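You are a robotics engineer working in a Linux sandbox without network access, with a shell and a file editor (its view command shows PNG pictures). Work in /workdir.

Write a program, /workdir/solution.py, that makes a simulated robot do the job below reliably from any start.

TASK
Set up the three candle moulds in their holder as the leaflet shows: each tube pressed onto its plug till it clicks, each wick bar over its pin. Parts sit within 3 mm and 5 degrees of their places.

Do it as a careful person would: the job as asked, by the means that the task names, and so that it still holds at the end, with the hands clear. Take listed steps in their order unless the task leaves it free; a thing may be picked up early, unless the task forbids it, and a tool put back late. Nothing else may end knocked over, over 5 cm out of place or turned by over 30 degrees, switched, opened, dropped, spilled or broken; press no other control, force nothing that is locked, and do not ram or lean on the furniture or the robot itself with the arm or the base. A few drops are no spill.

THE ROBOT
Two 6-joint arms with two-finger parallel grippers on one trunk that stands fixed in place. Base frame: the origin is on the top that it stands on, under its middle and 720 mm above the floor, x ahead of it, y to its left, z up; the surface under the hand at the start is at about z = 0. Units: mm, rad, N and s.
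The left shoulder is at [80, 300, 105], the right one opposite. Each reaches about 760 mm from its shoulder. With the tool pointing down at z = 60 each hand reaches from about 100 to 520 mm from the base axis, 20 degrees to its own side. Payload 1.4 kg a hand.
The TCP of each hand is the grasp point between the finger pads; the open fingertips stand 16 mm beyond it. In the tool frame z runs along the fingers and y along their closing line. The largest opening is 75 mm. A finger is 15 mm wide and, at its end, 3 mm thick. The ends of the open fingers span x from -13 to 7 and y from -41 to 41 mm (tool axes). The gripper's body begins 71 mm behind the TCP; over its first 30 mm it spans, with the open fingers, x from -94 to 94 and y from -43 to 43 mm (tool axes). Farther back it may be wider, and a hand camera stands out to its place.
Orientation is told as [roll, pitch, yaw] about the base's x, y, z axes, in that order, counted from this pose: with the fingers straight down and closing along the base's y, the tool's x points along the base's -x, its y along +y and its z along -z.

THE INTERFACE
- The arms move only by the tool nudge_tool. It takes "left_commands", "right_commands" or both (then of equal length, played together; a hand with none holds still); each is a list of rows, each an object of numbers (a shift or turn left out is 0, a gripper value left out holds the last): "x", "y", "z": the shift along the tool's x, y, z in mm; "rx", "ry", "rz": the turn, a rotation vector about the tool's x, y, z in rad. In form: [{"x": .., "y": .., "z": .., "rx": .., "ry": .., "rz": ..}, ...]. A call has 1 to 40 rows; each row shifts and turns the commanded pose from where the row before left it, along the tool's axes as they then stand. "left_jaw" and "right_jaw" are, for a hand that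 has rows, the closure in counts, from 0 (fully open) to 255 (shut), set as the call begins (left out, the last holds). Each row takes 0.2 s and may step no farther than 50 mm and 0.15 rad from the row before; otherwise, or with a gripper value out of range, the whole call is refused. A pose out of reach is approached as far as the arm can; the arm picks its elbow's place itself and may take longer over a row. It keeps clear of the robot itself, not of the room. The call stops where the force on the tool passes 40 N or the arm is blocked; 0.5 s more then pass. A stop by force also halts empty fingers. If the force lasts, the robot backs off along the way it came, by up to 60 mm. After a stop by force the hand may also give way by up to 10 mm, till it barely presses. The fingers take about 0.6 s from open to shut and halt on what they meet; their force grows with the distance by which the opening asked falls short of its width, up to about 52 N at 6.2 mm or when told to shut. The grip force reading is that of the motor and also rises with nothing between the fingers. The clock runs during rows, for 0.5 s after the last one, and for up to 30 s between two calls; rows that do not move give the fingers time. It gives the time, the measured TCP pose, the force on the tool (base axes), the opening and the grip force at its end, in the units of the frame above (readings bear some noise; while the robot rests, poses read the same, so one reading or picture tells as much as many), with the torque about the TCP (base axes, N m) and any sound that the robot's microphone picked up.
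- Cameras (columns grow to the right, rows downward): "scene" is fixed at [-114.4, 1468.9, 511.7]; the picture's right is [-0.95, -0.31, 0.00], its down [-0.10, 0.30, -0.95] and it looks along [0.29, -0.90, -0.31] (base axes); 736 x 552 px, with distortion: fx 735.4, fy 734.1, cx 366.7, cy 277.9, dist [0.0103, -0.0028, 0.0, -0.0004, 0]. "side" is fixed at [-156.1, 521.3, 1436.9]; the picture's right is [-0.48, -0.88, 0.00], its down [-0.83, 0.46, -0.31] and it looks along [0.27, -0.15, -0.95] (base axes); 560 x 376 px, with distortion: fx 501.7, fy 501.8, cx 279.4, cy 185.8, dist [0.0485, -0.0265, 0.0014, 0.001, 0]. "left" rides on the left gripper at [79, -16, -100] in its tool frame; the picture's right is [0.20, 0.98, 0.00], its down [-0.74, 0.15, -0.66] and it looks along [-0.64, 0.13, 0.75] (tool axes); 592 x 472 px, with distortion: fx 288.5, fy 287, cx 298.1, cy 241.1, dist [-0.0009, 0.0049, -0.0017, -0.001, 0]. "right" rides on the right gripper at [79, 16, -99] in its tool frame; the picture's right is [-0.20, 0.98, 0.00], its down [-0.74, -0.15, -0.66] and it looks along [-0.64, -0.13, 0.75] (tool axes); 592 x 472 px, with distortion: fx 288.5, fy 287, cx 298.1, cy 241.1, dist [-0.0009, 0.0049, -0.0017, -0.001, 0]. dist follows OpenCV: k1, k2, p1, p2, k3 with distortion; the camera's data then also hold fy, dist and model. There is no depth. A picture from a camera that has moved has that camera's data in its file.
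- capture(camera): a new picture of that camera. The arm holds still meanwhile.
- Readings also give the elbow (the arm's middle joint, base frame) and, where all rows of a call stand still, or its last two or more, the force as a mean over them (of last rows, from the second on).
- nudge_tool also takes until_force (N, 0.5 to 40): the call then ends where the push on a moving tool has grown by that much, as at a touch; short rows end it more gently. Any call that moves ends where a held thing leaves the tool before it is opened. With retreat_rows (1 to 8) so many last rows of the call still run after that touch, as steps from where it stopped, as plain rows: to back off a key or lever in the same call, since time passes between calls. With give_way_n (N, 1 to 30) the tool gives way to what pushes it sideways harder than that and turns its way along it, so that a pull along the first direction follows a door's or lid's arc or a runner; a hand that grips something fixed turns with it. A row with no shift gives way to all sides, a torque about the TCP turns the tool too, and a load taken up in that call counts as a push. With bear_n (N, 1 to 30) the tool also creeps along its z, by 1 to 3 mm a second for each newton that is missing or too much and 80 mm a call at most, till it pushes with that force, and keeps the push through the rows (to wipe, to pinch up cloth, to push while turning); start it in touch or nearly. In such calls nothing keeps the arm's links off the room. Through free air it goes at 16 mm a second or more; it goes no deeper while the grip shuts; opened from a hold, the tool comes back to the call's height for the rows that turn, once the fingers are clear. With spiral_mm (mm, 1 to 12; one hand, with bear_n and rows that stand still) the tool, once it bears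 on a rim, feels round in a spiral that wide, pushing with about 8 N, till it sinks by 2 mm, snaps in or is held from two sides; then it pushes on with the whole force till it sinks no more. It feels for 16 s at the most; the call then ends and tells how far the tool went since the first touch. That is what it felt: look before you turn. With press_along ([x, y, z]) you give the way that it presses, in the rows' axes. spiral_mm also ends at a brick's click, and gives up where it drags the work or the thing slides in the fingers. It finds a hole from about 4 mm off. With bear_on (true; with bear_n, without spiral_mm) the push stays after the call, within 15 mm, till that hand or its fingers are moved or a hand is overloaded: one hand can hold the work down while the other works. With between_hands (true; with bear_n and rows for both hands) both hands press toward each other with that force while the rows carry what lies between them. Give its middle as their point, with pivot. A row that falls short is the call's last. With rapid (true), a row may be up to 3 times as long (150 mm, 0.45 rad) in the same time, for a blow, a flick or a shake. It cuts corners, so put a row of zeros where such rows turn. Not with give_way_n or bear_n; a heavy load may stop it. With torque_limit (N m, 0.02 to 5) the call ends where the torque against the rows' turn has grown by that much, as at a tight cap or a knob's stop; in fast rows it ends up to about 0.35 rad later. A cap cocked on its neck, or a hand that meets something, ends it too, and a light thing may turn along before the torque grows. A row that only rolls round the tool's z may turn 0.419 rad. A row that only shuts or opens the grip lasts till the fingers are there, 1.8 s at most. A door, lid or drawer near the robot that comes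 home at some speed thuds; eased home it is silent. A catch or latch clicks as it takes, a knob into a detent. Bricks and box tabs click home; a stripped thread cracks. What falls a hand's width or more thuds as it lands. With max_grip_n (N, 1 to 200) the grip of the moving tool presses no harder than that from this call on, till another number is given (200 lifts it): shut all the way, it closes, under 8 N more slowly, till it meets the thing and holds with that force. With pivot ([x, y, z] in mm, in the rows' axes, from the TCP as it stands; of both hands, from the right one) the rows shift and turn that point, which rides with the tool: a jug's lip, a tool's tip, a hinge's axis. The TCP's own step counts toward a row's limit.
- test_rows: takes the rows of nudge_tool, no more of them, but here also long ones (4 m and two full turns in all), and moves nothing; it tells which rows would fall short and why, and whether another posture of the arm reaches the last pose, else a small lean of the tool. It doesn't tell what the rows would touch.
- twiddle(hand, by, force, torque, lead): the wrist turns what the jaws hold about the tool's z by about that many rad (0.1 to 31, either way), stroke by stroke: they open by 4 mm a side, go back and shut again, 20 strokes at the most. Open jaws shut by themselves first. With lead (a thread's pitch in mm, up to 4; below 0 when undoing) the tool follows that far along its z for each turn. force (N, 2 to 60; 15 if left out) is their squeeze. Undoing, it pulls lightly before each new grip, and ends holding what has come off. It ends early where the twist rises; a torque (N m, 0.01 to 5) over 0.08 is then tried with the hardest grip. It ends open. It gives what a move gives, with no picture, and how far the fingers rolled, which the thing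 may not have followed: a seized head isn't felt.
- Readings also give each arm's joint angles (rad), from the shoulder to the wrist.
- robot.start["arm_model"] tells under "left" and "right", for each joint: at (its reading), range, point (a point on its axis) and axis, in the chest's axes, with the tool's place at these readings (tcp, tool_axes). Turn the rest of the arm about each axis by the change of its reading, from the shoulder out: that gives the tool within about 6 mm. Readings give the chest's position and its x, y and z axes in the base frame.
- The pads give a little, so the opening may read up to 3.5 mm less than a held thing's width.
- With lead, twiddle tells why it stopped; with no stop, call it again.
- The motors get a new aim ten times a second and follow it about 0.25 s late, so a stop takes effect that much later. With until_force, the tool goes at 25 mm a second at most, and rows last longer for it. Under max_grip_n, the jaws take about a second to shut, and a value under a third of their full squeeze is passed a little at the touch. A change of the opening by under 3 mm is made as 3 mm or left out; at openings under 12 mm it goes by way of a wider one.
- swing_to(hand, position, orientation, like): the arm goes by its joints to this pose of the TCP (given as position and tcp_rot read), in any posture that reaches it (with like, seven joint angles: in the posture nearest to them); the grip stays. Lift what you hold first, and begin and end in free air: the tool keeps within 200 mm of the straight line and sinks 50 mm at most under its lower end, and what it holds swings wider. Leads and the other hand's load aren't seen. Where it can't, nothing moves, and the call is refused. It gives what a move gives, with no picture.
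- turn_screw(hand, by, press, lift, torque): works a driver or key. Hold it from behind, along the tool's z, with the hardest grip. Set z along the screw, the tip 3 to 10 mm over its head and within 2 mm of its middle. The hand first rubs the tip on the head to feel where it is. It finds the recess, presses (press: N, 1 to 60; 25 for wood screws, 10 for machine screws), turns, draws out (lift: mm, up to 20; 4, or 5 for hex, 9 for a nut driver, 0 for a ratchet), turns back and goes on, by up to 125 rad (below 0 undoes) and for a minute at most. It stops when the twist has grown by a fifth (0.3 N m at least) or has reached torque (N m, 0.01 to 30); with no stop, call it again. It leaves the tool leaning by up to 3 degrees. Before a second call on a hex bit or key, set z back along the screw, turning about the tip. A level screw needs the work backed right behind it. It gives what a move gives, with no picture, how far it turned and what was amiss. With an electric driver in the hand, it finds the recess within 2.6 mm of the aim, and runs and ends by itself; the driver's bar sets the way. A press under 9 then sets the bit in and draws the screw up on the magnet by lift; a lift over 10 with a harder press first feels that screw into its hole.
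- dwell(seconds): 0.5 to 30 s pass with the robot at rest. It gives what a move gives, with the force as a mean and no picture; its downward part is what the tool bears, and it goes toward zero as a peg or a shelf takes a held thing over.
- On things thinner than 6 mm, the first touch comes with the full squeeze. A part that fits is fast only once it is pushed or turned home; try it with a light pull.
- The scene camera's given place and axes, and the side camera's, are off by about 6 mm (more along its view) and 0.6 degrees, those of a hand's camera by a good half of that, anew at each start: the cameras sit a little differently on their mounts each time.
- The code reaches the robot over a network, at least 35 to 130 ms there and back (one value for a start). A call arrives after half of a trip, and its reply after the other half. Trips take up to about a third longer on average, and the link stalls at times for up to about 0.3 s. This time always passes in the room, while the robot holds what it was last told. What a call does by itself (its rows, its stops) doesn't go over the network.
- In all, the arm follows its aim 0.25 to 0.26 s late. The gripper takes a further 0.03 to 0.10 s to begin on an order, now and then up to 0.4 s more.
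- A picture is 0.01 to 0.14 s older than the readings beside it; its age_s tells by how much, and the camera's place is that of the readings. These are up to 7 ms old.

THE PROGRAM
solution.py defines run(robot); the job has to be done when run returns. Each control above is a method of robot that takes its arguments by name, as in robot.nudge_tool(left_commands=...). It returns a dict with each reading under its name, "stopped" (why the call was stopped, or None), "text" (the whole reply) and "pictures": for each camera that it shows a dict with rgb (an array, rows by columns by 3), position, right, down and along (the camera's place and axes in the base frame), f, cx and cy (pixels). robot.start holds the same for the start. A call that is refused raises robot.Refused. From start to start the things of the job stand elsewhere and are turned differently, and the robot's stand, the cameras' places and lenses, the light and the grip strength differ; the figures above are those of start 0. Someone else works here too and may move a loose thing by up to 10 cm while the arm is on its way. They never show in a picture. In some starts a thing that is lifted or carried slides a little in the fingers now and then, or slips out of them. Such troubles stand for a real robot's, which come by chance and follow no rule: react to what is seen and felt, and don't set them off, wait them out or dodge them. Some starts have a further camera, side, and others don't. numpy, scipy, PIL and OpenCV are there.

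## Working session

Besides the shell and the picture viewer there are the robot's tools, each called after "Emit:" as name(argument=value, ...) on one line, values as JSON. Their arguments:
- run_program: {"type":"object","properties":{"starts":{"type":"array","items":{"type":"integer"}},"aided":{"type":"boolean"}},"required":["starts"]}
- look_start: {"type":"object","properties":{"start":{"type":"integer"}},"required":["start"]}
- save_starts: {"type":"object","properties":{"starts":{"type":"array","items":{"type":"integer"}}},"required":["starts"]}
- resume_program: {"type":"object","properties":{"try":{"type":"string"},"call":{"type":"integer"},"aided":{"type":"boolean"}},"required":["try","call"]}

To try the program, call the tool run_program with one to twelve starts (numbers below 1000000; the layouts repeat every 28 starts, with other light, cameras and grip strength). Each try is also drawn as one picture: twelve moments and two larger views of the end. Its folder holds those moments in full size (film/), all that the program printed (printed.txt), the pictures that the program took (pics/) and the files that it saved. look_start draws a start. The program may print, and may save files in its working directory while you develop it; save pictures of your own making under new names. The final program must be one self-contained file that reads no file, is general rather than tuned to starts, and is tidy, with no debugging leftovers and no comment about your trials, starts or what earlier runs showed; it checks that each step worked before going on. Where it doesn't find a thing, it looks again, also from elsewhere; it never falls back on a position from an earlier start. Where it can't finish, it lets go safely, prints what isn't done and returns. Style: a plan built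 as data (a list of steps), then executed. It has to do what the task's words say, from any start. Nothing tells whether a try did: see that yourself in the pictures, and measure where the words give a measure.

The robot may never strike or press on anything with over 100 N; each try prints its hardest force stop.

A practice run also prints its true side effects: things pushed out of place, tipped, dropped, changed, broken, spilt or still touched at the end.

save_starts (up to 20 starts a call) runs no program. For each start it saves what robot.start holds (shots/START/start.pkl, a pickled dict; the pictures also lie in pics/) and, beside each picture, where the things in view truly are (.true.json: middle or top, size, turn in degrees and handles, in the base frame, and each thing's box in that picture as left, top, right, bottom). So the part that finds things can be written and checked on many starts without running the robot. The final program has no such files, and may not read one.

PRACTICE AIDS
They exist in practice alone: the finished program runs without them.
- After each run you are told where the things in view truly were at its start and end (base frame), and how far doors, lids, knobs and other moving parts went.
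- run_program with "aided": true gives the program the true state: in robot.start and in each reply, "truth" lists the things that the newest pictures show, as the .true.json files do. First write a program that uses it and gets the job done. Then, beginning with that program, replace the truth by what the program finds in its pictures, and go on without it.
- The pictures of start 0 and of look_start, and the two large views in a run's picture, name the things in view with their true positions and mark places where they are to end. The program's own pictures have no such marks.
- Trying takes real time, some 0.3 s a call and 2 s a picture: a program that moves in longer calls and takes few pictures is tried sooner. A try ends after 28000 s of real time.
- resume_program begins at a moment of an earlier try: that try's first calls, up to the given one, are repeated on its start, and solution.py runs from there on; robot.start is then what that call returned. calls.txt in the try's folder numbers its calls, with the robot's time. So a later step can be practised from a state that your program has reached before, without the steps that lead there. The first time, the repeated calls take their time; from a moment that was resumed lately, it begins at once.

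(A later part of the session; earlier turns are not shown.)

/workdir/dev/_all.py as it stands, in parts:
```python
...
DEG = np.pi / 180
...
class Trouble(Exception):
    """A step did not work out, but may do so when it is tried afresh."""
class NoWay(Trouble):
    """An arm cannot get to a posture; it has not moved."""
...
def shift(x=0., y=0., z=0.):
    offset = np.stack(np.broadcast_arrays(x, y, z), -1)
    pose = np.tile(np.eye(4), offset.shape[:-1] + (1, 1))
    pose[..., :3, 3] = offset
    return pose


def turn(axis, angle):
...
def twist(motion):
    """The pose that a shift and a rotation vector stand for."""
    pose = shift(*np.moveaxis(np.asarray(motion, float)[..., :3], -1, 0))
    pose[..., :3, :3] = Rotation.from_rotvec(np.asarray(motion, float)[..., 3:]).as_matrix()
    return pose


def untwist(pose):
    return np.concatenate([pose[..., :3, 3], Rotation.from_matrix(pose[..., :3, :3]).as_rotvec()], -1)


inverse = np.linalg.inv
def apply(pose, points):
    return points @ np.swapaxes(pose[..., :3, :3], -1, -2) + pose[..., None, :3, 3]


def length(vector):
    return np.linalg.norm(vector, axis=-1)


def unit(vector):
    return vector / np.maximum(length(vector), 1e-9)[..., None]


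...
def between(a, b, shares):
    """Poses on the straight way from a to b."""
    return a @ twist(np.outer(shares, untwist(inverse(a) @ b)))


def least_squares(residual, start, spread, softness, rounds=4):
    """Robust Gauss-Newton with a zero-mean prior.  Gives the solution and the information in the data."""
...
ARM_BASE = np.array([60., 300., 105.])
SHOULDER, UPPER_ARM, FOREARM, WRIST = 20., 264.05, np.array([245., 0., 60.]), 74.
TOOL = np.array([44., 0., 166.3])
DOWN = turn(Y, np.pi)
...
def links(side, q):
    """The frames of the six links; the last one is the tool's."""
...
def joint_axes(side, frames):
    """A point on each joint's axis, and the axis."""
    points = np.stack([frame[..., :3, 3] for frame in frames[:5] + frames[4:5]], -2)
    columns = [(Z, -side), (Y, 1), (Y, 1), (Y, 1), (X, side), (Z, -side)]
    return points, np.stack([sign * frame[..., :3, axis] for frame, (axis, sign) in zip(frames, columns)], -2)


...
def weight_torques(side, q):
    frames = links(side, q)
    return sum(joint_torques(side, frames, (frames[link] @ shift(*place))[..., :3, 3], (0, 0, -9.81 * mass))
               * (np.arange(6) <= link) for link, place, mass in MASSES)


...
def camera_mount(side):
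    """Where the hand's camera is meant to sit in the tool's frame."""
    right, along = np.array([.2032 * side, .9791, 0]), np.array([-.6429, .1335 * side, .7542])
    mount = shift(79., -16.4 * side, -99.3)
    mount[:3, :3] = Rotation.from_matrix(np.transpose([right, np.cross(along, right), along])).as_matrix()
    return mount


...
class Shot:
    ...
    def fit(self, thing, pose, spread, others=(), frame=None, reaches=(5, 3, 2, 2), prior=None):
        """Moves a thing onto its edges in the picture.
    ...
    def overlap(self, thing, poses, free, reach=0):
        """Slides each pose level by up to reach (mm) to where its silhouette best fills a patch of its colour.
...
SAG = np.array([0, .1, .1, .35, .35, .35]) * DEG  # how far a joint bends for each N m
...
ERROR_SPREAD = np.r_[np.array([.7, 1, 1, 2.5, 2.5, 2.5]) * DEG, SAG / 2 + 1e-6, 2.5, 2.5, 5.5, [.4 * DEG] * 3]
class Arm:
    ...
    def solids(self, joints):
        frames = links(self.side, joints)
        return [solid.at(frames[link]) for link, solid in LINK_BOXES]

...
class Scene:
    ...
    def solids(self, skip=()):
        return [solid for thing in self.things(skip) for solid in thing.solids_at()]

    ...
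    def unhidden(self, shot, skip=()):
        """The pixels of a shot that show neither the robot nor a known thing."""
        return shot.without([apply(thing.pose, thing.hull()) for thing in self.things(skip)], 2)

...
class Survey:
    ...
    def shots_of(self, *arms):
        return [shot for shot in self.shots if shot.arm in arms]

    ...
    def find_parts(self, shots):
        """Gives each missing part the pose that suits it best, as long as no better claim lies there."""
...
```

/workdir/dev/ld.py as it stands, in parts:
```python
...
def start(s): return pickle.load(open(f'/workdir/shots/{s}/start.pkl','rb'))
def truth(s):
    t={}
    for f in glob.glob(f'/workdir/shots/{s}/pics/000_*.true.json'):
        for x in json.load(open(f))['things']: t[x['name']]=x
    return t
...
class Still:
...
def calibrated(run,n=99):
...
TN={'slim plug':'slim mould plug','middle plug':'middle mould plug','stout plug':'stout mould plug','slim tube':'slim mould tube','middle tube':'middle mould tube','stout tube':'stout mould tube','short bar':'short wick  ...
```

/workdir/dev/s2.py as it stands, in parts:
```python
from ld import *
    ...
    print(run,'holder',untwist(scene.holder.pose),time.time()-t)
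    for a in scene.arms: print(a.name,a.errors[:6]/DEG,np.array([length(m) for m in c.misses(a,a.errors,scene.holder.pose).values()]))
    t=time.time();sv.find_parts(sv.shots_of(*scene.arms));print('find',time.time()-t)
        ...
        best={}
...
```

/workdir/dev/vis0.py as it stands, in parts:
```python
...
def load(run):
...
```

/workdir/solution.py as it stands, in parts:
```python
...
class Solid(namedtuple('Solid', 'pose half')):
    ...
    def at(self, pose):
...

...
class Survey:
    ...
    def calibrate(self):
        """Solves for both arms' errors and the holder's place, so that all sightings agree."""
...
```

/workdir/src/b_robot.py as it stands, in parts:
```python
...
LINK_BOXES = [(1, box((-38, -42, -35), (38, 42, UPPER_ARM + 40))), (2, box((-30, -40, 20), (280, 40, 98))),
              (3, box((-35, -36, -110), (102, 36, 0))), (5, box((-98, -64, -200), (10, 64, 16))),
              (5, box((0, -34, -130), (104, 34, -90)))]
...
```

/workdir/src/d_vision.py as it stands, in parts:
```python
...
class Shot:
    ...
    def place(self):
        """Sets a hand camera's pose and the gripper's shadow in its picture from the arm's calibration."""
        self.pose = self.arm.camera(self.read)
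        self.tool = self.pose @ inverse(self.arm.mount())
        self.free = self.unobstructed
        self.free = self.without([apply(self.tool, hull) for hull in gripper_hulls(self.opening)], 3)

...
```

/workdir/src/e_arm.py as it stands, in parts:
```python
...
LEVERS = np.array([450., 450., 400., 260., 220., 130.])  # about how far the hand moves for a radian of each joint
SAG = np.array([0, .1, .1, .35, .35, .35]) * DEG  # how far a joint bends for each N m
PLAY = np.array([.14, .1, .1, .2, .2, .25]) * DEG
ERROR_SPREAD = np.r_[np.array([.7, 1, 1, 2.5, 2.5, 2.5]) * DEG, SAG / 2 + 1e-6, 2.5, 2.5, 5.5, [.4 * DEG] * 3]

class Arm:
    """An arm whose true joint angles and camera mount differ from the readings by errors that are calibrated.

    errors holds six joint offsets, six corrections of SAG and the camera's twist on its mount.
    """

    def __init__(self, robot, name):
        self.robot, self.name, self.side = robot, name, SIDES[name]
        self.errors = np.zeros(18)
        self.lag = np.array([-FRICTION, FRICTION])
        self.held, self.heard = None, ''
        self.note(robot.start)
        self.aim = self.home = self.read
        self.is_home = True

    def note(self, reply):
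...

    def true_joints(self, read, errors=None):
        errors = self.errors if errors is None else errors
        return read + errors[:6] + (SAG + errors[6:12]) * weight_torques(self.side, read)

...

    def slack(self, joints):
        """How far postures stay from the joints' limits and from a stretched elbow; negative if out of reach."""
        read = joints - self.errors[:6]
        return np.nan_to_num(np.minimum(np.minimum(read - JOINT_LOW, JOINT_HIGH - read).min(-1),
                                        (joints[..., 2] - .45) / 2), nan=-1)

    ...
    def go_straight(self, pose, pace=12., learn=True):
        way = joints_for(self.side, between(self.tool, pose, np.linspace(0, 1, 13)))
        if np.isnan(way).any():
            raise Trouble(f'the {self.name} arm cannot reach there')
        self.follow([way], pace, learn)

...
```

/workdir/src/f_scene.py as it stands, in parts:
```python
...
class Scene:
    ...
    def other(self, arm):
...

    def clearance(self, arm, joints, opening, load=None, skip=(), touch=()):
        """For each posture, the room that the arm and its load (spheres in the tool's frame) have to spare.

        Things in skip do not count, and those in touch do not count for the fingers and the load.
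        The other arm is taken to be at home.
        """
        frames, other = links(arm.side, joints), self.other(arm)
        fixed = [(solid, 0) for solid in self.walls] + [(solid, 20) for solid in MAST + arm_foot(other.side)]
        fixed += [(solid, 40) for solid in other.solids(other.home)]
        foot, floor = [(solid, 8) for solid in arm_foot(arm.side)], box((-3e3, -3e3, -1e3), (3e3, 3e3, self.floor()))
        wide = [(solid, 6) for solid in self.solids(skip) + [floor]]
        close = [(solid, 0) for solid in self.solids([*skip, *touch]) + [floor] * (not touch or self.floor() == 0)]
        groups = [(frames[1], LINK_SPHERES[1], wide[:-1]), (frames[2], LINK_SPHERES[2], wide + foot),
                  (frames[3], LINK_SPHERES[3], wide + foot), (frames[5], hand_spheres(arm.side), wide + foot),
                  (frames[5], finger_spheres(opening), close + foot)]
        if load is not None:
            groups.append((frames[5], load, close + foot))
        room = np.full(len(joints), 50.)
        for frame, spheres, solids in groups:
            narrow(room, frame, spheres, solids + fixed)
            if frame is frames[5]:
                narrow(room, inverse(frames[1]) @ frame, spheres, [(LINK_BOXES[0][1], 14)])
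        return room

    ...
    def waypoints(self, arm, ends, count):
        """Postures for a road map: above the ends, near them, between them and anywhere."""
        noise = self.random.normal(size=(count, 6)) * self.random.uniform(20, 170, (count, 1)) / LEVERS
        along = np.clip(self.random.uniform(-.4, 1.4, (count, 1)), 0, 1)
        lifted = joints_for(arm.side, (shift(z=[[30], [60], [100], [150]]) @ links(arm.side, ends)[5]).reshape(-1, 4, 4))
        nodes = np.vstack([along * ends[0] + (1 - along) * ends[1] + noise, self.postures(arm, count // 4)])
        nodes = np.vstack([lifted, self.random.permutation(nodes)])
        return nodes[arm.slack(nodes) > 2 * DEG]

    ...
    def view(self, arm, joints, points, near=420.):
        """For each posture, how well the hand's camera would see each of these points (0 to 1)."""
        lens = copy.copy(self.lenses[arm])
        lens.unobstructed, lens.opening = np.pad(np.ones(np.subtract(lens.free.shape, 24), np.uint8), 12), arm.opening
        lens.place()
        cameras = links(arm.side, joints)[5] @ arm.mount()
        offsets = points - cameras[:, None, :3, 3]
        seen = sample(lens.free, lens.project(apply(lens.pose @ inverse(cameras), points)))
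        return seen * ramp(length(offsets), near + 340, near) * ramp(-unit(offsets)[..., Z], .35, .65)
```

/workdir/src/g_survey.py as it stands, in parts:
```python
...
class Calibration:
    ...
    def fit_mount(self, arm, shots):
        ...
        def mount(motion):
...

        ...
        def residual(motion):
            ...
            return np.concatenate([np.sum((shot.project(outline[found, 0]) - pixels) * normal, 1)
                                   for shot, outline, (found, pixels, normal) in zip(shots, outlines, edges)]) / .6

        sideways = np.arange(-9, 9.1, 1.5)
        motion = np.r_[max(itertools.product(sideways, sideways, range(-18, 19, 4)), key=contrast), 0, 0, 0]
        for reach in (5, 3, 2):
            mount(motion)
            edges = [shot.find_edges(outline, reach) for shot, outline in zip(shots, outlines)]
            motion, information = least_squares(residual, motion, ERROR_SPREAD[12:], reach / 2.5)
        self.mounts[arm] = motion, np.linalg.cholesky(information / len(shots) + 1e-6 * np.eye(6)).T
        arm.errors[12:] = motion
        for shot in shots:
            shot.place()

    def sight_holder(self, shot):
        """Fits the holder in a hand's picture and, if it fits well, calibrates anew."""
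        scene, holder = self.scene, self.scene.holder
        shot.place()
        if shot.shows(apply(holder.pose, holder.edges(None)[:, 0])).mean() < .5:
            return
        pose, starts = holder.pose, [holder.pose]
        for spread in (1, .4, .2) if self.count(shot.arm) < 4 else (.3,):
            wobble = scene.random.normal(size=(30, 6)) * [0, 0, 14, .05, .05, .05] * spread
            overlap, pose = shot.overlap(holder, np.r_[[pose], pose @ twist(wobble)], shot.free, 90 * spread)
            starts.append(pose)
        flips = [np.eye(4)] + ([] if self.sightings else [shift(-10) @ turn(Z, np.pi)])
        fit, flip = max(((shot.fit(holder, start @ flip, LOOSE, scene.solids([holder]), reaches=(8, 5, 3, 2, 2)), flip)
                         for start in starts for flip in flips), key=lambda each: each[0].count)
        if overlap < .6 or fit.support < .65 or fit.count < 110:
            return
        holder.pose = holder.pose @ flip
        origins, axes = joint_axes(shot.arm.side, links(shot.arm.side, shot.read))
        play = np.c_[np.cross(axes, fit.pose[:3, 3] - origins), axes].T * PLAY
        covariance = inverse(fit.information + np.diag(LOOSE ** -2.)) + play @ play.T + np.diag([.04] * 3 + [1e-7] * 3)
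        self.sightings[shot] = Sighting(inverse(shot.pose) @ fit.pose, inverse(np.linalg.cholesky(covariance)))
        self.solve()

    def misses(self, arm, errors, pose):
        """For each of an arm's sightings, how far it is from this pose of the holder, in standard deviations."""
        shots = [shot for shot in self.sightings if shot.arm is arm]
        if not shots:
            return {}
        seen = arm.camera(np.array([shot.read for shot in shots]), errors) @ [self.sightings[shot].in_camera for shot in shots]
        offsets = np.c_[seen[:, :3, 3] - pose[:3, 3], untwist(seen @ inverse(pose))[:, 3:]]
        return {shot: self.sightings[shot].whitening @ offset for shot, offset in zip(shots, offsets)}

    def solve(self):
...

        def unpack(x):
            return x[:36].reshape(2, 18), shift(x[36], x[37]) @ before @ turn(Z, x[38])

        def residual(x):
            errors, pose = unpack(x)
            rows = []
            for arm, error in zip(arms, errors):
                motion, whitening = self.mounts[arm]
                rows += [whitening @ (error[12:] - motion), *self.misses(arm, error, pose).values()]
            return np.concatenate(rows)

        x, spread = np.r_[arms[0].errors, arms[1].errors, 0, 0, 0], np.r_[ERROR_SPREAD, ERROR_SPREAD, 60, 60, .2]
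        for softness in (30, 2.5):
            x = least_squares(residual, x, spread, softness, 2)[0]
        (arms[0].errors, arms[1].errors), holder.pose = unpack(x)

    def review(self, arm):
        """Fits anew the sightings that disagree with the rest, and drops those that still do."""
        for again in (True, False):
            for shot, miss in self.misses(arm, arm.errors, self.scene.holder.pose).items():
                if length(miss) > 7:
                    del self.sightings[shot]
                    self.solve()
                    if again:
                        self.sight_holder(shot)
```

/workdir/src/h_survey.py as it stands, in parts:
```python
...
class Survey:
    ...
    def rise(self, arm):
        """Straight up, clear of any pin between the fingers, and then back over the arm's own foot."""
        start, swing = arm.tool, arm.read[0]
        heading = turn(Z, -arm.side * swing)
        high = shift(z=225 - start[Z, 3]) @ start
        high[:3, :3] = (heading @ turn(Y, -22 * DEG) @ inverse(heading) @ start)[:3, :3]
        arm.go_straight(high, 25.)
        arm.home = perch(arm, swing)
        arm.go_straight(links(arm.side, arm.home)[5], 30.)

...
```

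```bash
cd /workdir; cat > dev/s4.py <<'E'
from ld import *
D={}
for run in sys.argv[1:]:
    scene,sv=calibrated(run);c=sv.calibration
    sv.find_parts(sv.shots_of(*scene.arms))
    tr=truth(int(run.split('start')[1]))
    obs=[]
    for k,a in enumerate(scene.arms):
        for sh in sv.shots_of(a):
            if sh in c.sightings: obs.append(('h',k,sh.read,c.sightings[sh].in_camera,c.sightings[sh].whitening))
            for p in scene.parts:
                if length(sh.pose[:3,3]-p.pose[:3,3])>620: continue
                sc,pose=sh.overlap(p,[p.pose],scene.unhidden(sh,[p]),20)
                if sc<.7: continue
                f=sh.fit(p,pose,[12,12,.1,.001,.001,.2],scene.solids([p]))
                if f.support>.6 and f.count>30:
                    P=np.r_[tr[TN[p.name]]['centre'][:2],p.pose[2,3]]
                    l=apply(inverse(sh.pose),f.pose[None,:3,3])[0]
                    obs.append(('p',k,sh.read,l,P))
    D[run]=dict(obs=obs,holder=scene.holder.pose,errors=[a.errors for a in scene.arms],mounts=[c.mounts[a] for a in scene.arms])
pickle.dump(D,open('dev/obs.pkl','wb'))
E
python3 dev/s4.py 009_start0 009_start3 009_start6
cat > dev/s5.py <<'E'
from ld import *
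from scipy.optimize import least_squares as ls
D=pickle.load(open('dev/obs.pkl','rb'))
def fk(side,read,e):
    q=read+e[:6]+(SAG+e[6:12])*weight_torques(side,read);q=q.T
    b=e[18:24];L=e[24:31]
    T=shift(*ARM_BASE*(1,side,1))@twist(b)@turn(Z,-side*q[0])@shift(SHOULDER+L[0])@turn(Y,q[1])@shift(z=UPPER_ARM+L[1])@turn(Y,q[2]-np.pi/2)@shift(*FOREARM+(L[2],0,0))@turn(Y,q[3]-np.pi/2)@shift(z=-WRIST-L[3])@turn(X,side*(q[4]-np.pi/2))@turn(Z,side*q[5])@DOWN@shift(*TOOL+L[4:7])
    return T@camera_mount(side)@twist(e[12:18])
sets={'plain':([0]*6,[0]*7,0),'scale':([0]*6,[0]*7,.02),'shift':([10,10,10,0,0,0],[0]*7,0),'shift+scale':([10,10,10,0,0,0],[0]*7,.02),'base':([10,10,10,.02,.02,0],[0]*7,0),'links':([0]*6,[0,4,4,4,4,4,4],0),'tool':([0]*6,[0,0,0,0,8,8,8],0),'all':([10,10,10,.02,.02,0],[0,3,3,3,3,3,3],.02)}
for run,d in D.items():
  print(run)
  for name,(sb,sl,ss) in sets.items():
    sp=np.r_[ERROR_SPREAD,sb,sl];spread=np.r_[sp,sp,60,60,.2,ss]+1e-7
    def res(z):
        x=z*spread;E=x[:62].reshape(2,31);H=shift(x[62],x[63])@d['holder']@turn(Z,x[64]);rows=[z]
        for k,side in enumerate((1,-1)):
            m,w=d['mounts'][k];rows.append(w@(E[k,12:18]-m))
            o=[o for o in d['obs'] if o[1]==k];C=fk(side,np.array([a[2] for a in o]),E[k])
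            for a,cam in zip(o,C):
                if a[0]=='h':
                    ic=a[3].copy();ic[:3,3]*=1+x[65];s=cam@ic
                    rows.append(a[4]@np.r_[s[:3,3]-H[:3,3],untwist(s@inverse(H))[3:]])
                else:
                    l=(a[4]-cam[:3,3])@cam[:3,:3];rows.append((unit(l)-unit(a[3]))/.004)
        return np.concatenate(rows)
    z0=np.zeros(66);z0[:18]=d['errors'][0];z0[31:49]=d['errors'][1];z0/=spread
    r=ls(res,z0,loss='soft_l1',f_scale=2,max_nfev=8);x=r.x*spread;E=x[:62].reshape(2,31)
    print(' ',name,'cost',round(2*r.cost),'n',len(r.fun)-66,'scale%',round(x[65]*100,2),'holder',d['holder'][:2,3]+x[62:64])
    for k in range(2): print('      off',E[k,:6]/DEG,'base',E[k,18:21],E[k,21:23]/DEG,'L',E[k,25:])
E
python3 dev/s5.py
```

```text
009_start0
  plain cost 344 n 246 scale% 0.0 holder [330.78 194.38]
      off [ 0.16  0.34 -0.86  0.49 -0.18 -1.08] base [0. 0. 0.] [ 0. -0.] L [-0. -0.  0.  0.  0. -0.]
      off [ 0.4   1.25 -2.19  0.05  0.21 -6.43] base [-0.  0.  0.] [-0. -0.] L [-0.  0. -0. -0.  0. -0.]
  scale cost 334 n 246 scale% 0.52 holder [331.91 194.78]
      off [ 0.14  0.51 -1.34  0.87 -0.21 -1.06] base [-0. -0. -0.] [ 0. -0.] L [ 0. -0. -0.  0.  0. -0.]
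      off [ 0.36  1.06 -2.36  0.26  0.18 -6.47] base [ 0. -0. -0.] [-0. -0.] L [ 0.  0. -0.  0. -0.  0.]
  shift cost 139 n 246 scale% 0.0 holder [332.6  195.75]
      off [ 0.13 -0.2  -0.59  0.7  -0.33 -1.19] base [ 3.31 -0.28  0.13] [ 0. -0.] L [ 0. -0.  0.  0.  0.  0.]
      off [-0.43  0.14 -0.57 -0.52  0.14 -6.93] base [-2.51  8.52  3.69] [-0. -0.] L [-0.  0.  0. -0.  0. -0.]
  shift+scale cost 139 n 246 scale% -0.02 holder [332.56 195.73]
      off [ 0.13 -0.21 -0.59  0.7  -0.33 -1.19] base [ 3.32 -0.3   0.08] [ 0. -0.] L [ 0.  0. -0. -0. -0. -0.]
      off [-0.43  0.15 -0.57 -0.53  0.14 -6.93] base [-2.51  8.54  3.67] [-0. -0.] L [ 0.  0. -0.  0.  0.  0.]
  base cost 85 n 246 scale% -0.0 holder [330.32 195.32]
      off [-0.21  0.09 -0.14  0.36 -0.74 -1.39] base [2.01 0.01 0.28] [ 0.12 -0.93] L [-0.  0. -0.  0. -0. -0.]
      off [-0.57  0.19 -0.58 -0.54 -0.08 -6.83] base [-3.87  7.99  2.34] [-0.09 -0.56] L [ 0.  0. -0.  0.  0. -0.]
  links cost 309 n 246 scale% 0.0 holder [330.31 194.22]
      off [ 0.11  0.17 -0.87  0.49 -0.18 -1.18] base [-0.  0.  0.] [ 0. -0.] L [-0.38 -0.11  2.15 -0.2  -0.55 -2.11]
      off [ 0.42  0.6  -0.93 -0.06  0.26 -6.44] base [ 0. -0.  0.] [ 0. -0.] L [-0.27  4.3  -1.53  1.27  1.6  -2.33]
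  tool cost 321 n 246 scale% 0.0 holder [330.23 193.82]
      off [ 0.15  0.28 -0.46  0.11 -0.15 -1.14] base [-0. -0. -0.] [ 0. -0.] L [ 0.   -0.    0.    0.05 -0.69 -1.65]
      off [ 0.47  1.45 -1.95 -0.11  0.31 -6.37] base [-0. -0. -0.] [ 0. -0.] L [-0.   -0.    0.    1.11  1.23 -3.02]
  all cost 70 n 246 scale% -0.11 holder [329.94 195.09]
      off [-0.2   0.25 -0.42  0.43 -0.69 -1.4 ] base [ 2.02 -0.35 -1.7 ] [ 0.16 -0.92] L [ 0.15 -1.01  0.92 -0.65  0.39 -1.9 ]
      off [-0.54  0.27 -0.8  -0.38 -0.02 -6.78] base [-3.9   8.27  0.14] [-0.2  -0.46] L [-0.1   0.01 -0.31  0.3   0.44 -1.98]
009_start3
  plain cost 565 n 342 scale% -0.0 holder [398.61 -26.98]
      off [ 0.27  0.56 -1.56  0.87  1.96 -0.12] base [ 0. -0. -0.] [ 0. -0.] L [-0.  0.  0.  0.  0.  0.]
      off [ 1.75 -3.41  1.51 -3.26  1.96  0.79] base [ 0. -0. -0.] [-0.  0.] L [ 0. -0. -0. -0.  0.  0.]
  scale cost 575 n 342 scale% -0.21 holder [398.51 -26.85]
      off [ 0.23  0.61 -1.42  0.74  1.92 -0.16] base [-0.  0. -0.] [ 0. -0.] L [ 0.  0. -0. -0.  0. -0.]
      off [ 1.77 -3.28  1.49 -3.33  2.02  0.8 ] base [-0.  0. -0.] [-0. -0.] L [-0.  0.  0. -0. -0.  0.]
  shift cost 142 n 342 scale% 0.0 holder [396.64 -30.29]
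      off [ 0.63 -0.59 -0.88  1.15  2.26  0.21] base [ 4.03 -4.06 -1.29] [ 0. -0.] L [ 0. -0. -0. -0. -0. -0.]
      off [ 0.86 -0.36 -0.64 -3.59  2.01  0.52] base [-15.6   -0.91   1.74] [-0. -0.] L [-0. -0.  0. -0. -0. -0.]
  shift+scale cost 142 n 342 scale% -0.0 holder [396.64 -30.29]
      off [ 0.63 -0.59 -0.88  1.15  2.25  0.21] base [ 4.03 -4.06 -1.29] [ 0. -0.] L [ 0.  0. -0. -0. -0. -0.]
      off [ 0.86 -0.36 -0.63 -3.59  2.01  0.52] base [-15.6   -0.91   1.74] [-0. -0.] L [-0.  0.  0.  0. -0.  0.]
  base cost 101 n 342 scale% -0.0 holder [395.07 -30.08]
      off [ 0.4  -0.03 -0.72  0.96  2.02  0.18] base [ 2.59 -3.87 -0.91] [-0.07 -0.67] L [-0. -0. -0. -0. -0. -0.]
      off [ 0.88 -0.12 -0.55 -3.66  1.92  0.57] base [-15.93  -1.38   1.42] [-0.08 -0.51] L [-0. -0. -0.  0. -0.  0.]
  links cost 447 n 342 scale% 0.0 holder [397.36 -29.34]
      off [ 0.35  0.48 -0.82  0.4   2.02 -0.07] base [-0. -0.  0.] [ 0. -0.] L [ 1.08  0.9  -0.8   0.39 -0.02 -0.69]
      off [ 1.94 -1.6   0.26 -3.52  2.09  1.05] base [ 0. -0.  0.] [-0.  0.] L [ -2.68  -6.32   5.48   0.41  -0.43 -10.28]
  tool cost 523 n 342 scale% 0.0 holder [398.86 -27.97]
      off [ 0.27  0.68 -1.38  0.72  1.95 -0.08] base [ 0. -0. -0.] [ 0. -0.] L [ 0.   -0.   -0.    0.07  0.44 -0.81]
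      off [ 1.85 -2.36  1.62 -3.82  2.07  0.87] base [-0.  0.  0.] [-0. -0.] L [-0.   -0.   -0.    1.42 -0.25 -6.15]
  all cost 86 n 342 scale% -0.18 holder [394.76 -30.17]
      off [ 0.33 -0.04 -0.62  0.86  2.01  0.19] base [ 2.55 -4.92 -2.85] [ 0.04 -0.65] L [-0.43 -0.35 -0.38 -0.18  0.53 -2.4 ]
      off [ 0.89 -0.35 -0.33 -3.77  1.93  0.58] base [-15.16  -0.73   1.64] [-0.12 -0.49] L [-0.73 -0.53  1.22 -0.25  0.19 -1.56]
009_start6
  plain cost 532 n 255 scale% 0.0 holder [ 278.39 -256.32]
      off [ 0.61 -0.18 -1.25 -0.4  -0.09 -2.6 ] base [-0. -0.  0.] [ 0. -0.] L [-0. -0.  0.  0.  0. -0.]
      off [ 0.57  0.81 -0.35  1.32  0.76 -4.77] base [0. 0. 0.] [-0. -0.] L [-0.  0.  0.  0. -0. -0.]
  scale cost 531 n 255 scale% 0.15 holder [ 278.49 -256.53]
      off [ 0.61 -0.25 -1.29 -0.34 -0.08 -2.59] base [-0.  0. -0.] [ 0. -0.] L [ 0. -0.  0. -0. -0. -0.]
      off [ 0.54  0.86 -0.5   1.46  0.74 -4.81] base [-0.  0. -0.] [-0. -0.] L [-0. -0.  0.  0.  0. -0.]
  shift cost 109 n 255 scale% -0.0 holder [ 281.18 -254.88]
      off [-0.2  -0.08 -0.67 -1.39 -0.04 -2.91] base [-8.69 -0.68  2.86] [ 0. -0.] L [ 0. -0.  0. -0. -0. -0.]
      off [ 0.09 -0.28 -1.08  3.48  0.41 -5.87] base [11.8   3.72 -3.65] [ 0. -0.] L [-0. -0. -0.  0.  0.  0.]
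  shift+scale cost 107 n 255 scale% -0.18 holder [ 280.97 -254.68]
      off [-0.2  -0.02 -0.69 -1.4  -0.04 -2.92] base [-8.64 -0.9   2.51] [ 0. -0.] L [-0.  0. -0. -0. -0.  0.]
      off [ 0.09 -0.33 -1.03  3.44  0.43 -5.86] base [11.82  3.85 -4.11] [-0. -0.] L [ 0. -0.  0. -0.  0. -0.]
  base cost 93 n 255 scale% -0.0 holder [ 280.27 -255.07]
      off [-0.24 -0.07 -0.63 -1.35 -0.29 -2.71] base [-8.18 -0.06  2.44] [ 0.23 -0.44] L [ 0.  0.  0. -0. -0.  0.]
      off [ 0.15  0.06 -1.06  3.39  0.44 -5.86] base [11.08  3.5  -4.05] [ 0.1  -0.47] L [-0.  0. -0.  0.  0. -0.]
  links cost 438 n 255 scale% 0.0 holder [ 280.26 -254.99]
      off [ 0.65 -0.07 -0.71 -1.06 -0.04 -2.44] base [ 0. -0. -0.] [ 0. -0.] L [ 1.76 -0.78  3.22  0.42 -0.31 -4.96]
      off [ 0.58 -0.47 -0.57  2.66  0.9  -4.92] base [ 0. -0.  0.] [-0. -0.] L [ 0.57  6.18 -2.15 -1.48  0.69  9.28]
  tool cost 456 n 255 scale% 0.0 holder [ 279.74 -254.97]
      off [ 0.61 -0.14 -0.5  -0.97 -0.07 -2.5 ] base [ 0. -0. -0.] [ 0. -0.] L [-0.   -0.    0.    0.55 -0.46 -3.98]
      off [ 0.58  0.59 -1.96  2.92  0.87 -4.97] base [-0.  0.  0.] [ 0. -0.] L [-0.    0.    0.   -1.86  0.97  8.68]
  all cost 74 n 255 scale% -0.11 holder [ 279.87 -254.97]
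      off [-0.16 -0.26 -0.73 -1.06 -0.24 -2.67] base [-7.82 -0.68  0.54] [ 0.19 -0.49] L [ 0.15  1.41  2.3   0.26 -0.1  -2.47]
      off [ 0.06 -0.11 -0.72  3.09  0.41 -5.85] base [12.09  4.28 -5.71] [-0.03 -0.33] L [-0.59 -0.72  0.35 -0.18  0.47 -4.3 ]
```

```bash
cd /workdir; cat >> dev/s5.py <<'E'
E
python3 - <<'E'
s=open('/workdir/dev/s5.py').read()
s=s[:s.index("sets={")]+"sets={'base':([10,10,10,.02,.02,0],[0]*7,0)}\n"+s[s.index("for run,d in"):]
s+='''    for k,side in enumerate((1,-1)):
        rd=Arm(Still([(0,0,start(int(run.split('start')[1])))]),['left','right'][k]).read
        T=fk(side,rd[None],E[k])[0]@inverse(camera_mount(side)@twist(E[k,12:18]))
        print('   err at start',T[:3,3]-links(side,rd)[5][:3,3],untwist(T@inverse(links(side,rd)[5]))[3:]/DEG,'sag',E[k,6:12]/DEG,'at',links(side,rd)[5][:3,3])
'''
open('/workdir/dev/s6.py','w').write(s)
E
python3 dev/s6.py
```

```text
009_start0
  base cost 85 n 246 scale% -0.0 holder [330.32 195.32]
      off [-0.21  0.09 -0.14  0.36 -0.74 -1.39] base [2.01 0.01 0.28] [ 0.12 -0.93] L [-0.  0. -0.  0. -0. -0.]
      off [-0.57  0.19 -0.58 -0.54 -0.08 -6.83] base [-3.87  7.99  2.34] [-0.09 -0.56] L [ 0.  0. -0.  0.  0. -0.]
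   err at start [-0.61  0.2   1.79] [-0.64  0.26 -1.16] sag [ 0.   -0.04 -0.01  0.01  0.22  0.  ] at [396.6 295.1 112.6]
   err at start [-0.5  -0.34  2.18] [ 0.18 -0.71  6.25] sag [ 0.   -0.04 -0.02 -0.04  0.32  0.  ] at [ 396.8 -296.1  119.3]
009_start3
  base cost 101 n 342 scale% -0.0 holder [395.07 -30.08]
      off [ 0.4  -0.03 -0.72  0.96  2.02  0.18] base [ 2.59 -3.87 -0.91] [-0.07 -0.67] L [-0. -0. -0. -0. -0. -0.]
      off [ 0.88 -0.12 -0.55 -3.66  1.92  0.57] base [-15.93  -1.38   1.42] [-0.08 -0.51] L [-0. -0. -0.  0. -0.  0.]
   err at start [-0.37 -0.44  2.28] [ 1.97  0.43 -0.26] sag [-0.   -0.04 -0.    0.    0.33  0.  ] at [397.1 295.5 124.4]
   err at start [-0.49  2.15 -0.08] [-1.23 -4.31  0.29] sag [ 0.   -0.04 -0.01 -0.12  0.16  0.  ] at [ 387.3 -220.7  126.6]
009_start6
  base cost 93 n 255 scale% -0.0 holder [ 280.27 -255.07]
      off [-0.24 -0.07 -0.63 -1.35 -0.29 -2.71] base [-8.18 -0.06  2.44] [ 0.23 -0.44] L [ 0.  0.  0. -0. -0.  0.]
      off [ 0.15  0.06 -1.06  3.39  0.44 -5.86] base [11.08  3.5  -4.05] [ 0.1  -0.47] L [-0.  0. -0.  0.  0. -0.]
   err at start [-1.39  2.53  1.74] [-0.09 -1.52 -2.47] sag [ 0.   -0.02 -0.02 -0.27  0.28 -0.  ] at [396.  295.3 112.5]
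   err at start [-0.01 -1.52  1.36] [-0.07  2.73  6.04] sag [-0.   -0.04 -0.02  0.07  0.45 -0.  ] at [ 397.8 -295.6  118.9]
```

```bash
cd /workdir; python3 - <<'E'
p='src/e_arm.py'; s=open(p).read()
s=s.replace("SAG = np.array([0, .1, .1, .35, .35, .35]) * DEG","SAG = np.array([0, .06, .085, .3, .65, .35]) * DEG")
s=s.replace("ERROR_SPREAD = np.r_[np.array([.7, 1, 1, 2.5, 2.5, 2.5]) * DEG, SAG / 2 + 1e-6, 2.5, 2.5, 5.5, [.4 * DEG] * 3]",
"""MOUNT_SPREAD = np.r_[2.5, 2.5, 5.5, [.4 * DEG] * 3]
ERROR_SPREAD = np.r_[np.array([.6, .6, .7, 2.5, 2.5, 4]) * DEG, SAG / 3 + 1e-6, MOUNT_SPREAD, 1.5, 1.5, 1.5, .004, .006, 1e-6]
STANCE = np.array([0, 0, 1.5, 0, -.5 * DEG, 0])  # how the arms stand off their readings on average""")
s=s.replace("errors holds six joint offsets, six corrections of SAG and the camera's twist on its mount.",
"errors holds six joint offsets, six corrections of SAG, the camera's twist on its mount and the twist of the\n    whole arm about the place of its TCP at the start, where the readings are nearly true.")
s=s.replace("""        self.errors = np.zeros(18)
        self.lag""","""        self.lag""")
s=s.replace("""        self.aim = self.home = self.read
        self.is_home = True
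""","""        self.aim = self.home = self.first = self.read
        self.is_home = True
        self.calibrate(np.zeros(len(ERROR_SPREAD)))
""")
old=s[s.index("    def true_joints("):s.index("    def slack(")]
new='''    def calibrate(self, errors):
        self.errors, self.mount = errors, camera_mount(self.side) @ twist(errors[12:18])
        read, true = links(self.side, np.array([self.first, self.true_joints(self.first)]))[5][:, :3, 3]
        self.base = shift(*read) @ twist(STANCE + errors[18:]) @ shift(*-true)

    def true_joints(self, read):
        return read + self.errors[:6] + (SAG + self.errors[6:12]) * weight_torques(self.side, read)

    def read_joints(self, true):
        read = true - self.errors[:6]
        for _ in range(2):
            read = read + true - self.true_joints(read)
        return read

    def frames(self, joints):
        return [self.base @ frame for frame in links(self.side, joints)]

    def joints_for(self, tool):
        return joints_for(self.side, inverse(self.base) @ tool)

    def camera(self, read):
        return self.frames(self.true_joints(read))[5] @ self.mount

    @property
    def joints(self):
        return self.true_joints(self.read)

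    @property
    def tool(self):
        return self.frames(self.joints)[5]

    def solids(self, joints):
        frames = self.frames(joints)
        return [solid.at(frames[link]) for link, solid in LINK_BOXES]

'''
s=s.replace(old,new)
s=s.replace("way = joints_for(self.side, between(self.tool, pose, np.linspace(0, 1, 13)))","way = self.joints_for(between(self.tool, pose, np.linspace(0, 1, 13)))")
s=s.replace("raise Trouble(f'the {self.name} arm cannot reach there')","raise NoWay(f'the {self.name} arm cannot reach there')")
open(p,'w').write(s)

p='src/d_vision.py'; s=open(p).read()
s=s.replace("self.arm.mount()","self.arm.mount")
open(p,'w').write(s)

p='src/f_scene.py'; s=open(p).read()
s=s.replace("links(arm.side, joints), self.other(arm)","arm.frames(joints), self.other(arm)")
s=s.replace("lifted = joints_for(arm.side, (shift(z=[[30], [60], [100], [150]]) @ links(arm.side, ends)[5]).reshape(-1, 4, 4))","lifted = arm.joints_for((shift(z=[[30], [60], [100], [150]]) @ arm.frames(ends)[5]).reshape(-1, 4, 4))")
s=s.replace("links(arm.side, joints)[5] @ arm.mount()","arm.frames(joints)[5] @ arm.mount")
open(p,'w').write(s)

p='src/g_survey.py'; s=open(p).read()
s=s.replace("motion, ERROR_SPREAD[12:], reach","motion, MOUNT_SPREAD, reach")
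s=s.replace("        arm.errors[12:] = motion\n","        arm.calibrate(np.r_[arm.errors[:12], motion, arm.errors[18:]])\n")
s=s.replace("joint_axes(shot.arm.side, links(shot.arm.side, shot.read))","joint_axes(shot.arm.side, shot.arm.frames(shot.read))")
s=s.replace("def misses(self, arm, errors, pose):","def misses(self, arm):").replace("how far it is from this pose of the holder, in","how far it is from the holder's pose, in")
s=s.replace("""        seen = arm.camera(np.array([shot.read for shot in shots]), errors) @""","""        pose = self.scene.holder.pose
        seen = arm.camera(np.array([shot.read for shot in shots])) @""")
old=s[s.index("        def unpack(x):"):s.index("    def review(")]
new='''        def residual(x):
            holder.pose, rows = shift(x[0], x[1]) @ before @ turn(Z, x[2]), []
            for arm, errors in zip(arms, x[3:].reshape(2, -1)):
                arm.calibrate(errors)
                motion, whitening = self.mounts[arm]
                rows += [whitening @ (errors[12:18] - motion), *self.misses(arm).values()]
            return np.concatenate(rows)

        x = np.r_[0, 0, 0, arms[0].errors, arms[1].errors]
        for softness in (30, 2.5):
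            x = least_squares(residual, x, np.r_[60, 60, .2, ERROR_SPREAD, ERROR_SPREAD], softness, 2)[0]
        residual(x)

'''
s=s.replace(old,new)
s=s.replace("self.misses(arm, arm.errors, self.scene.holder.pose)","self.misses(arm)")
open(p,'w').write(s)

p='src/h_survey.py'; s=open(p).read()
s=s.replace("links(arm.side, arm.home)[5]","arm.frames(arm.home)[5]").replace("links(arm.side, joints)[5]","arm.frames(joints)[5]")
open(p,'w').write(s)
E
sed -i 's/c.misses(a,a.errors,scene.holder.pose)/c.misses(a)/; s/print(a.name,a.errors\[:6\]\/DEG,/print(a.name,a.errors[:6]\/DEG,a.errors[18:21],a.errors[21:23]\/DEG,/' dev/s2.py; python3 dev/s2.py 009_start0 009_start3 009_start6 | cut -c1-150
```

```text
009_start0 holder [331.39 195.7    0.     0.     0.     1.57] 21.238158702850342
left [-0.06  0.    0.07  0.18 -0.46 -1.21] [-0.3   0.38 -0.21] [ 0.12 -0.22] [1.18 1.1  0.79 2.04 1.22]
right [-0.6   0.18 -0.44 -0.7  -0.04 -6.94] [ 0.3  -0.38  0.3 ] [-0.05  0.05] [1.47 0.6  0.99 1.1  3.74 1.36 1.91]
find 4.0010809898376465
  slim plug [-1.44  1.85] {('slim plug', 1): 0.76, ('middle plug', 1): 0.51, ('stout plug', 1): 0.32}
  middle plug [0.25 1.23] {('middle plug', 1): 0.83, ('slim plug', 1): 0.69, ('stout plug', 1): 0.59}
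  stout plug [1.54 2.49] {('stout plug', 1): 0.86, ('middle plug', 1): 0.69, ('slim plug', 1): 0.55}
  slim tube [3.72 1.42] {('slim tube', 0): 0.75, ('middle tube', 0): 0.61, ('stout tube', 0): 0.48, ('stout tube', 1): 0.35, ('middle tube', 1): 0.3}
  middle tube [-2.57  0.96] {('middle tube', 0): 0.94, ('stout tube', 0): 0.58, ('slim tube', 0): 0.55, ('stout tube', 1): 0.42, ('middle tube', 1): 0
  stout tube [-1.08 -0.71] {('stout tube', 0): 0.91, ('middle tube', 0): 0.6, ('stout tube', 1): 0.52, ('middle tube', 1): 0.45, ('slim tube', 1): 0.3
  short bar [1.19 1.23] {('short bar', 1): 0.89, ('middle bar', 1): 0.8, ('long bar', 1): 0.74}
  middle bar [2.3  1.45] {('middle bar', 1): 0.85, ('long bar', 1): 0.75, ('short bar', 1): 0.73}
  long bar [0.77 0.84] {('long bar', 1): 0.93, ('middle bar', 1): 0.84, ('short bar', 1): 0.8}
  false [('stout tube', array([  69., -218.]), np.float64(0.46)), ('short bar', array([660., 817.]), np.float64(0.47)), ('middle bar', array([665., 82
009_start3 holder [395.81 -31.98   0.     0.     0.     0.  ] 20.476548433303833
left [ 0.43  0.05 -0.29  0.42  2.1   0.12] [ 0.23 -0.29  0.5 ] [ 0.04 -0.05] [0.86 1.97 0.97 4.03 1.32 1.62 1.38]
right [ 0.74  0.1  -0.44 -3.9   1.91  0.42] [-0.23  0.29 -1.32] [-0.04 -0.06] [1.54 0.95 1.36 1.62 1.91 1.06 1.07 0.96]
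find 4.3297014236450195
  slim plug [-0.42  0.39] {('slim plug', 1): 0.83, ('middle plug', 1): 0.49, ('stout plug', 1): 0.32}
  middle plug [ 2.44 -2.05] {('middle plug', 1): 0.85, ('slim plug', 1): 0.69, ('stout plug', 1): 0.61}
  stout plug [ 1.91 -2.17] {('stout plug', 1): 0.81, ('middle plug', 1): 0.7, ('slim plug', 1): 0.52}
  slim tube [-0.16 -1.82] {('slim tube', 0): 0.93, ('middle tube', 0): 0.67, ('stout tube', 0): 0.48, ('slim tube', 1): 0.44}
  middle tube [ 0.83 -2.73] {('middle tube', 0): 0.92, ('slim tube', 0): 0.64, ('stout tube', 0): 0.57, ('stout tube', 1): 0.52, ('middle tube', 1): 0
  stout tube [1.13 0.19] {('stout tube', 0): 0.92, ('middle tube', 0): 0.7, ('stout tube', 1): 0.62, ('middle tube', 1): 0.52, ('slim tube', 0): 0.48,
  short bar [-0.61 -1.11] {('short bar', 1): 0.87, ('middle bar', 1): 0.74, ('long bar', 1): 0.68}
  middle bar [-0.22 -1.32] {('middle bar', 1): 0.91, ('long bar', 1): 0.77, ('short bar', 1): 0.76}
  long bar [ 1.5  -1.82] {('long bar', 1): 0.85, ('middle bar', 1): 0.72, ('short bar', 1): 0.71}
  false [('stout tube', array([  99., -107.]), np.float64(0.5)), ('stout tube', array([ 34., -10.]), np.float64(0.46)), ('short bar', array([-33., 376
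009_start6 holder [ 281.47 -255.08    0.      0.      0.      1.57] 18.629582166671753
left [-0.13  0.06 -0.56 -1.42 -0.18 -2.53] [ 0.23  1.38 -0.09] [ 0.   -0.07] [1.7  1.25 1.47 1.39 1.35 1.08 2.48]
right [ 0.23 -0.21 -0.34  2.74  0.41 -5.86] [-0.23 -1.38 -0.14] [0.07 0.17] [0.98 1.86 0.93 0.92 1.05 1.68]
find 4.453796625137329
  slim plug [0.8  1.92] {('slim plug', 1): 0.79, ('middle plug', 1): 0.53, ('stout plug', 1): 0.33}
  middle plug [ 0.62 -1.31] {('middle plug', 1): 0.8, ('slim plug', 1): 0.62, ('stout plug', 1): 0.51}
  stout plug [1.53 1.21] {('stout plug', 1): 0.86, ('middle plug', 1): 0.69, ('slim plug', 1): 0.53}
  slim tube [1.24 6.06] {('slim tube', 0): 0.85, ('middle tube', 0): 0.6, ('stout tube', 0): 0.51}
  middle tube [ 3.65 -2.08] {('middle tube', 0): 0.76, ('stout tube', 0): 0.66, ('slim tube', 0): 0.64, ('stout tube', 1): 0.58, ('middle tube', 1): 0
  stout tube [ 1.7  -1.51] {('stout tube', 0): 0.84, ('middle tube', 0): 0.64, ('stout tube', 1): 0.62, ('slim tube', 0): 0.5, ('middle tube', 1): 0.4
  short bar [ 1.18 -1.93] {('short bar', 1): 0.88, ('middle bar', 1): 0.72, ('long bar', 1): 0.63}
  middle bar [ 1.37 -2.26] {('middle bar', 1): 0.87, ('short bar', 1): 0.76, ('long bar', 1): 0.72}
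  long bar [ 0.15 -0.93] {('long bar', 1): 0.84, ('middle bar', 1): 0.75, ('short bar', 1): 0.71}
  false [('middle tube', array([ 230., -611.]), np.float64(0.46)), ('stout tube', array([  47., -236.]), np.float64(0.49)), ('middle tube', array([ 43
```

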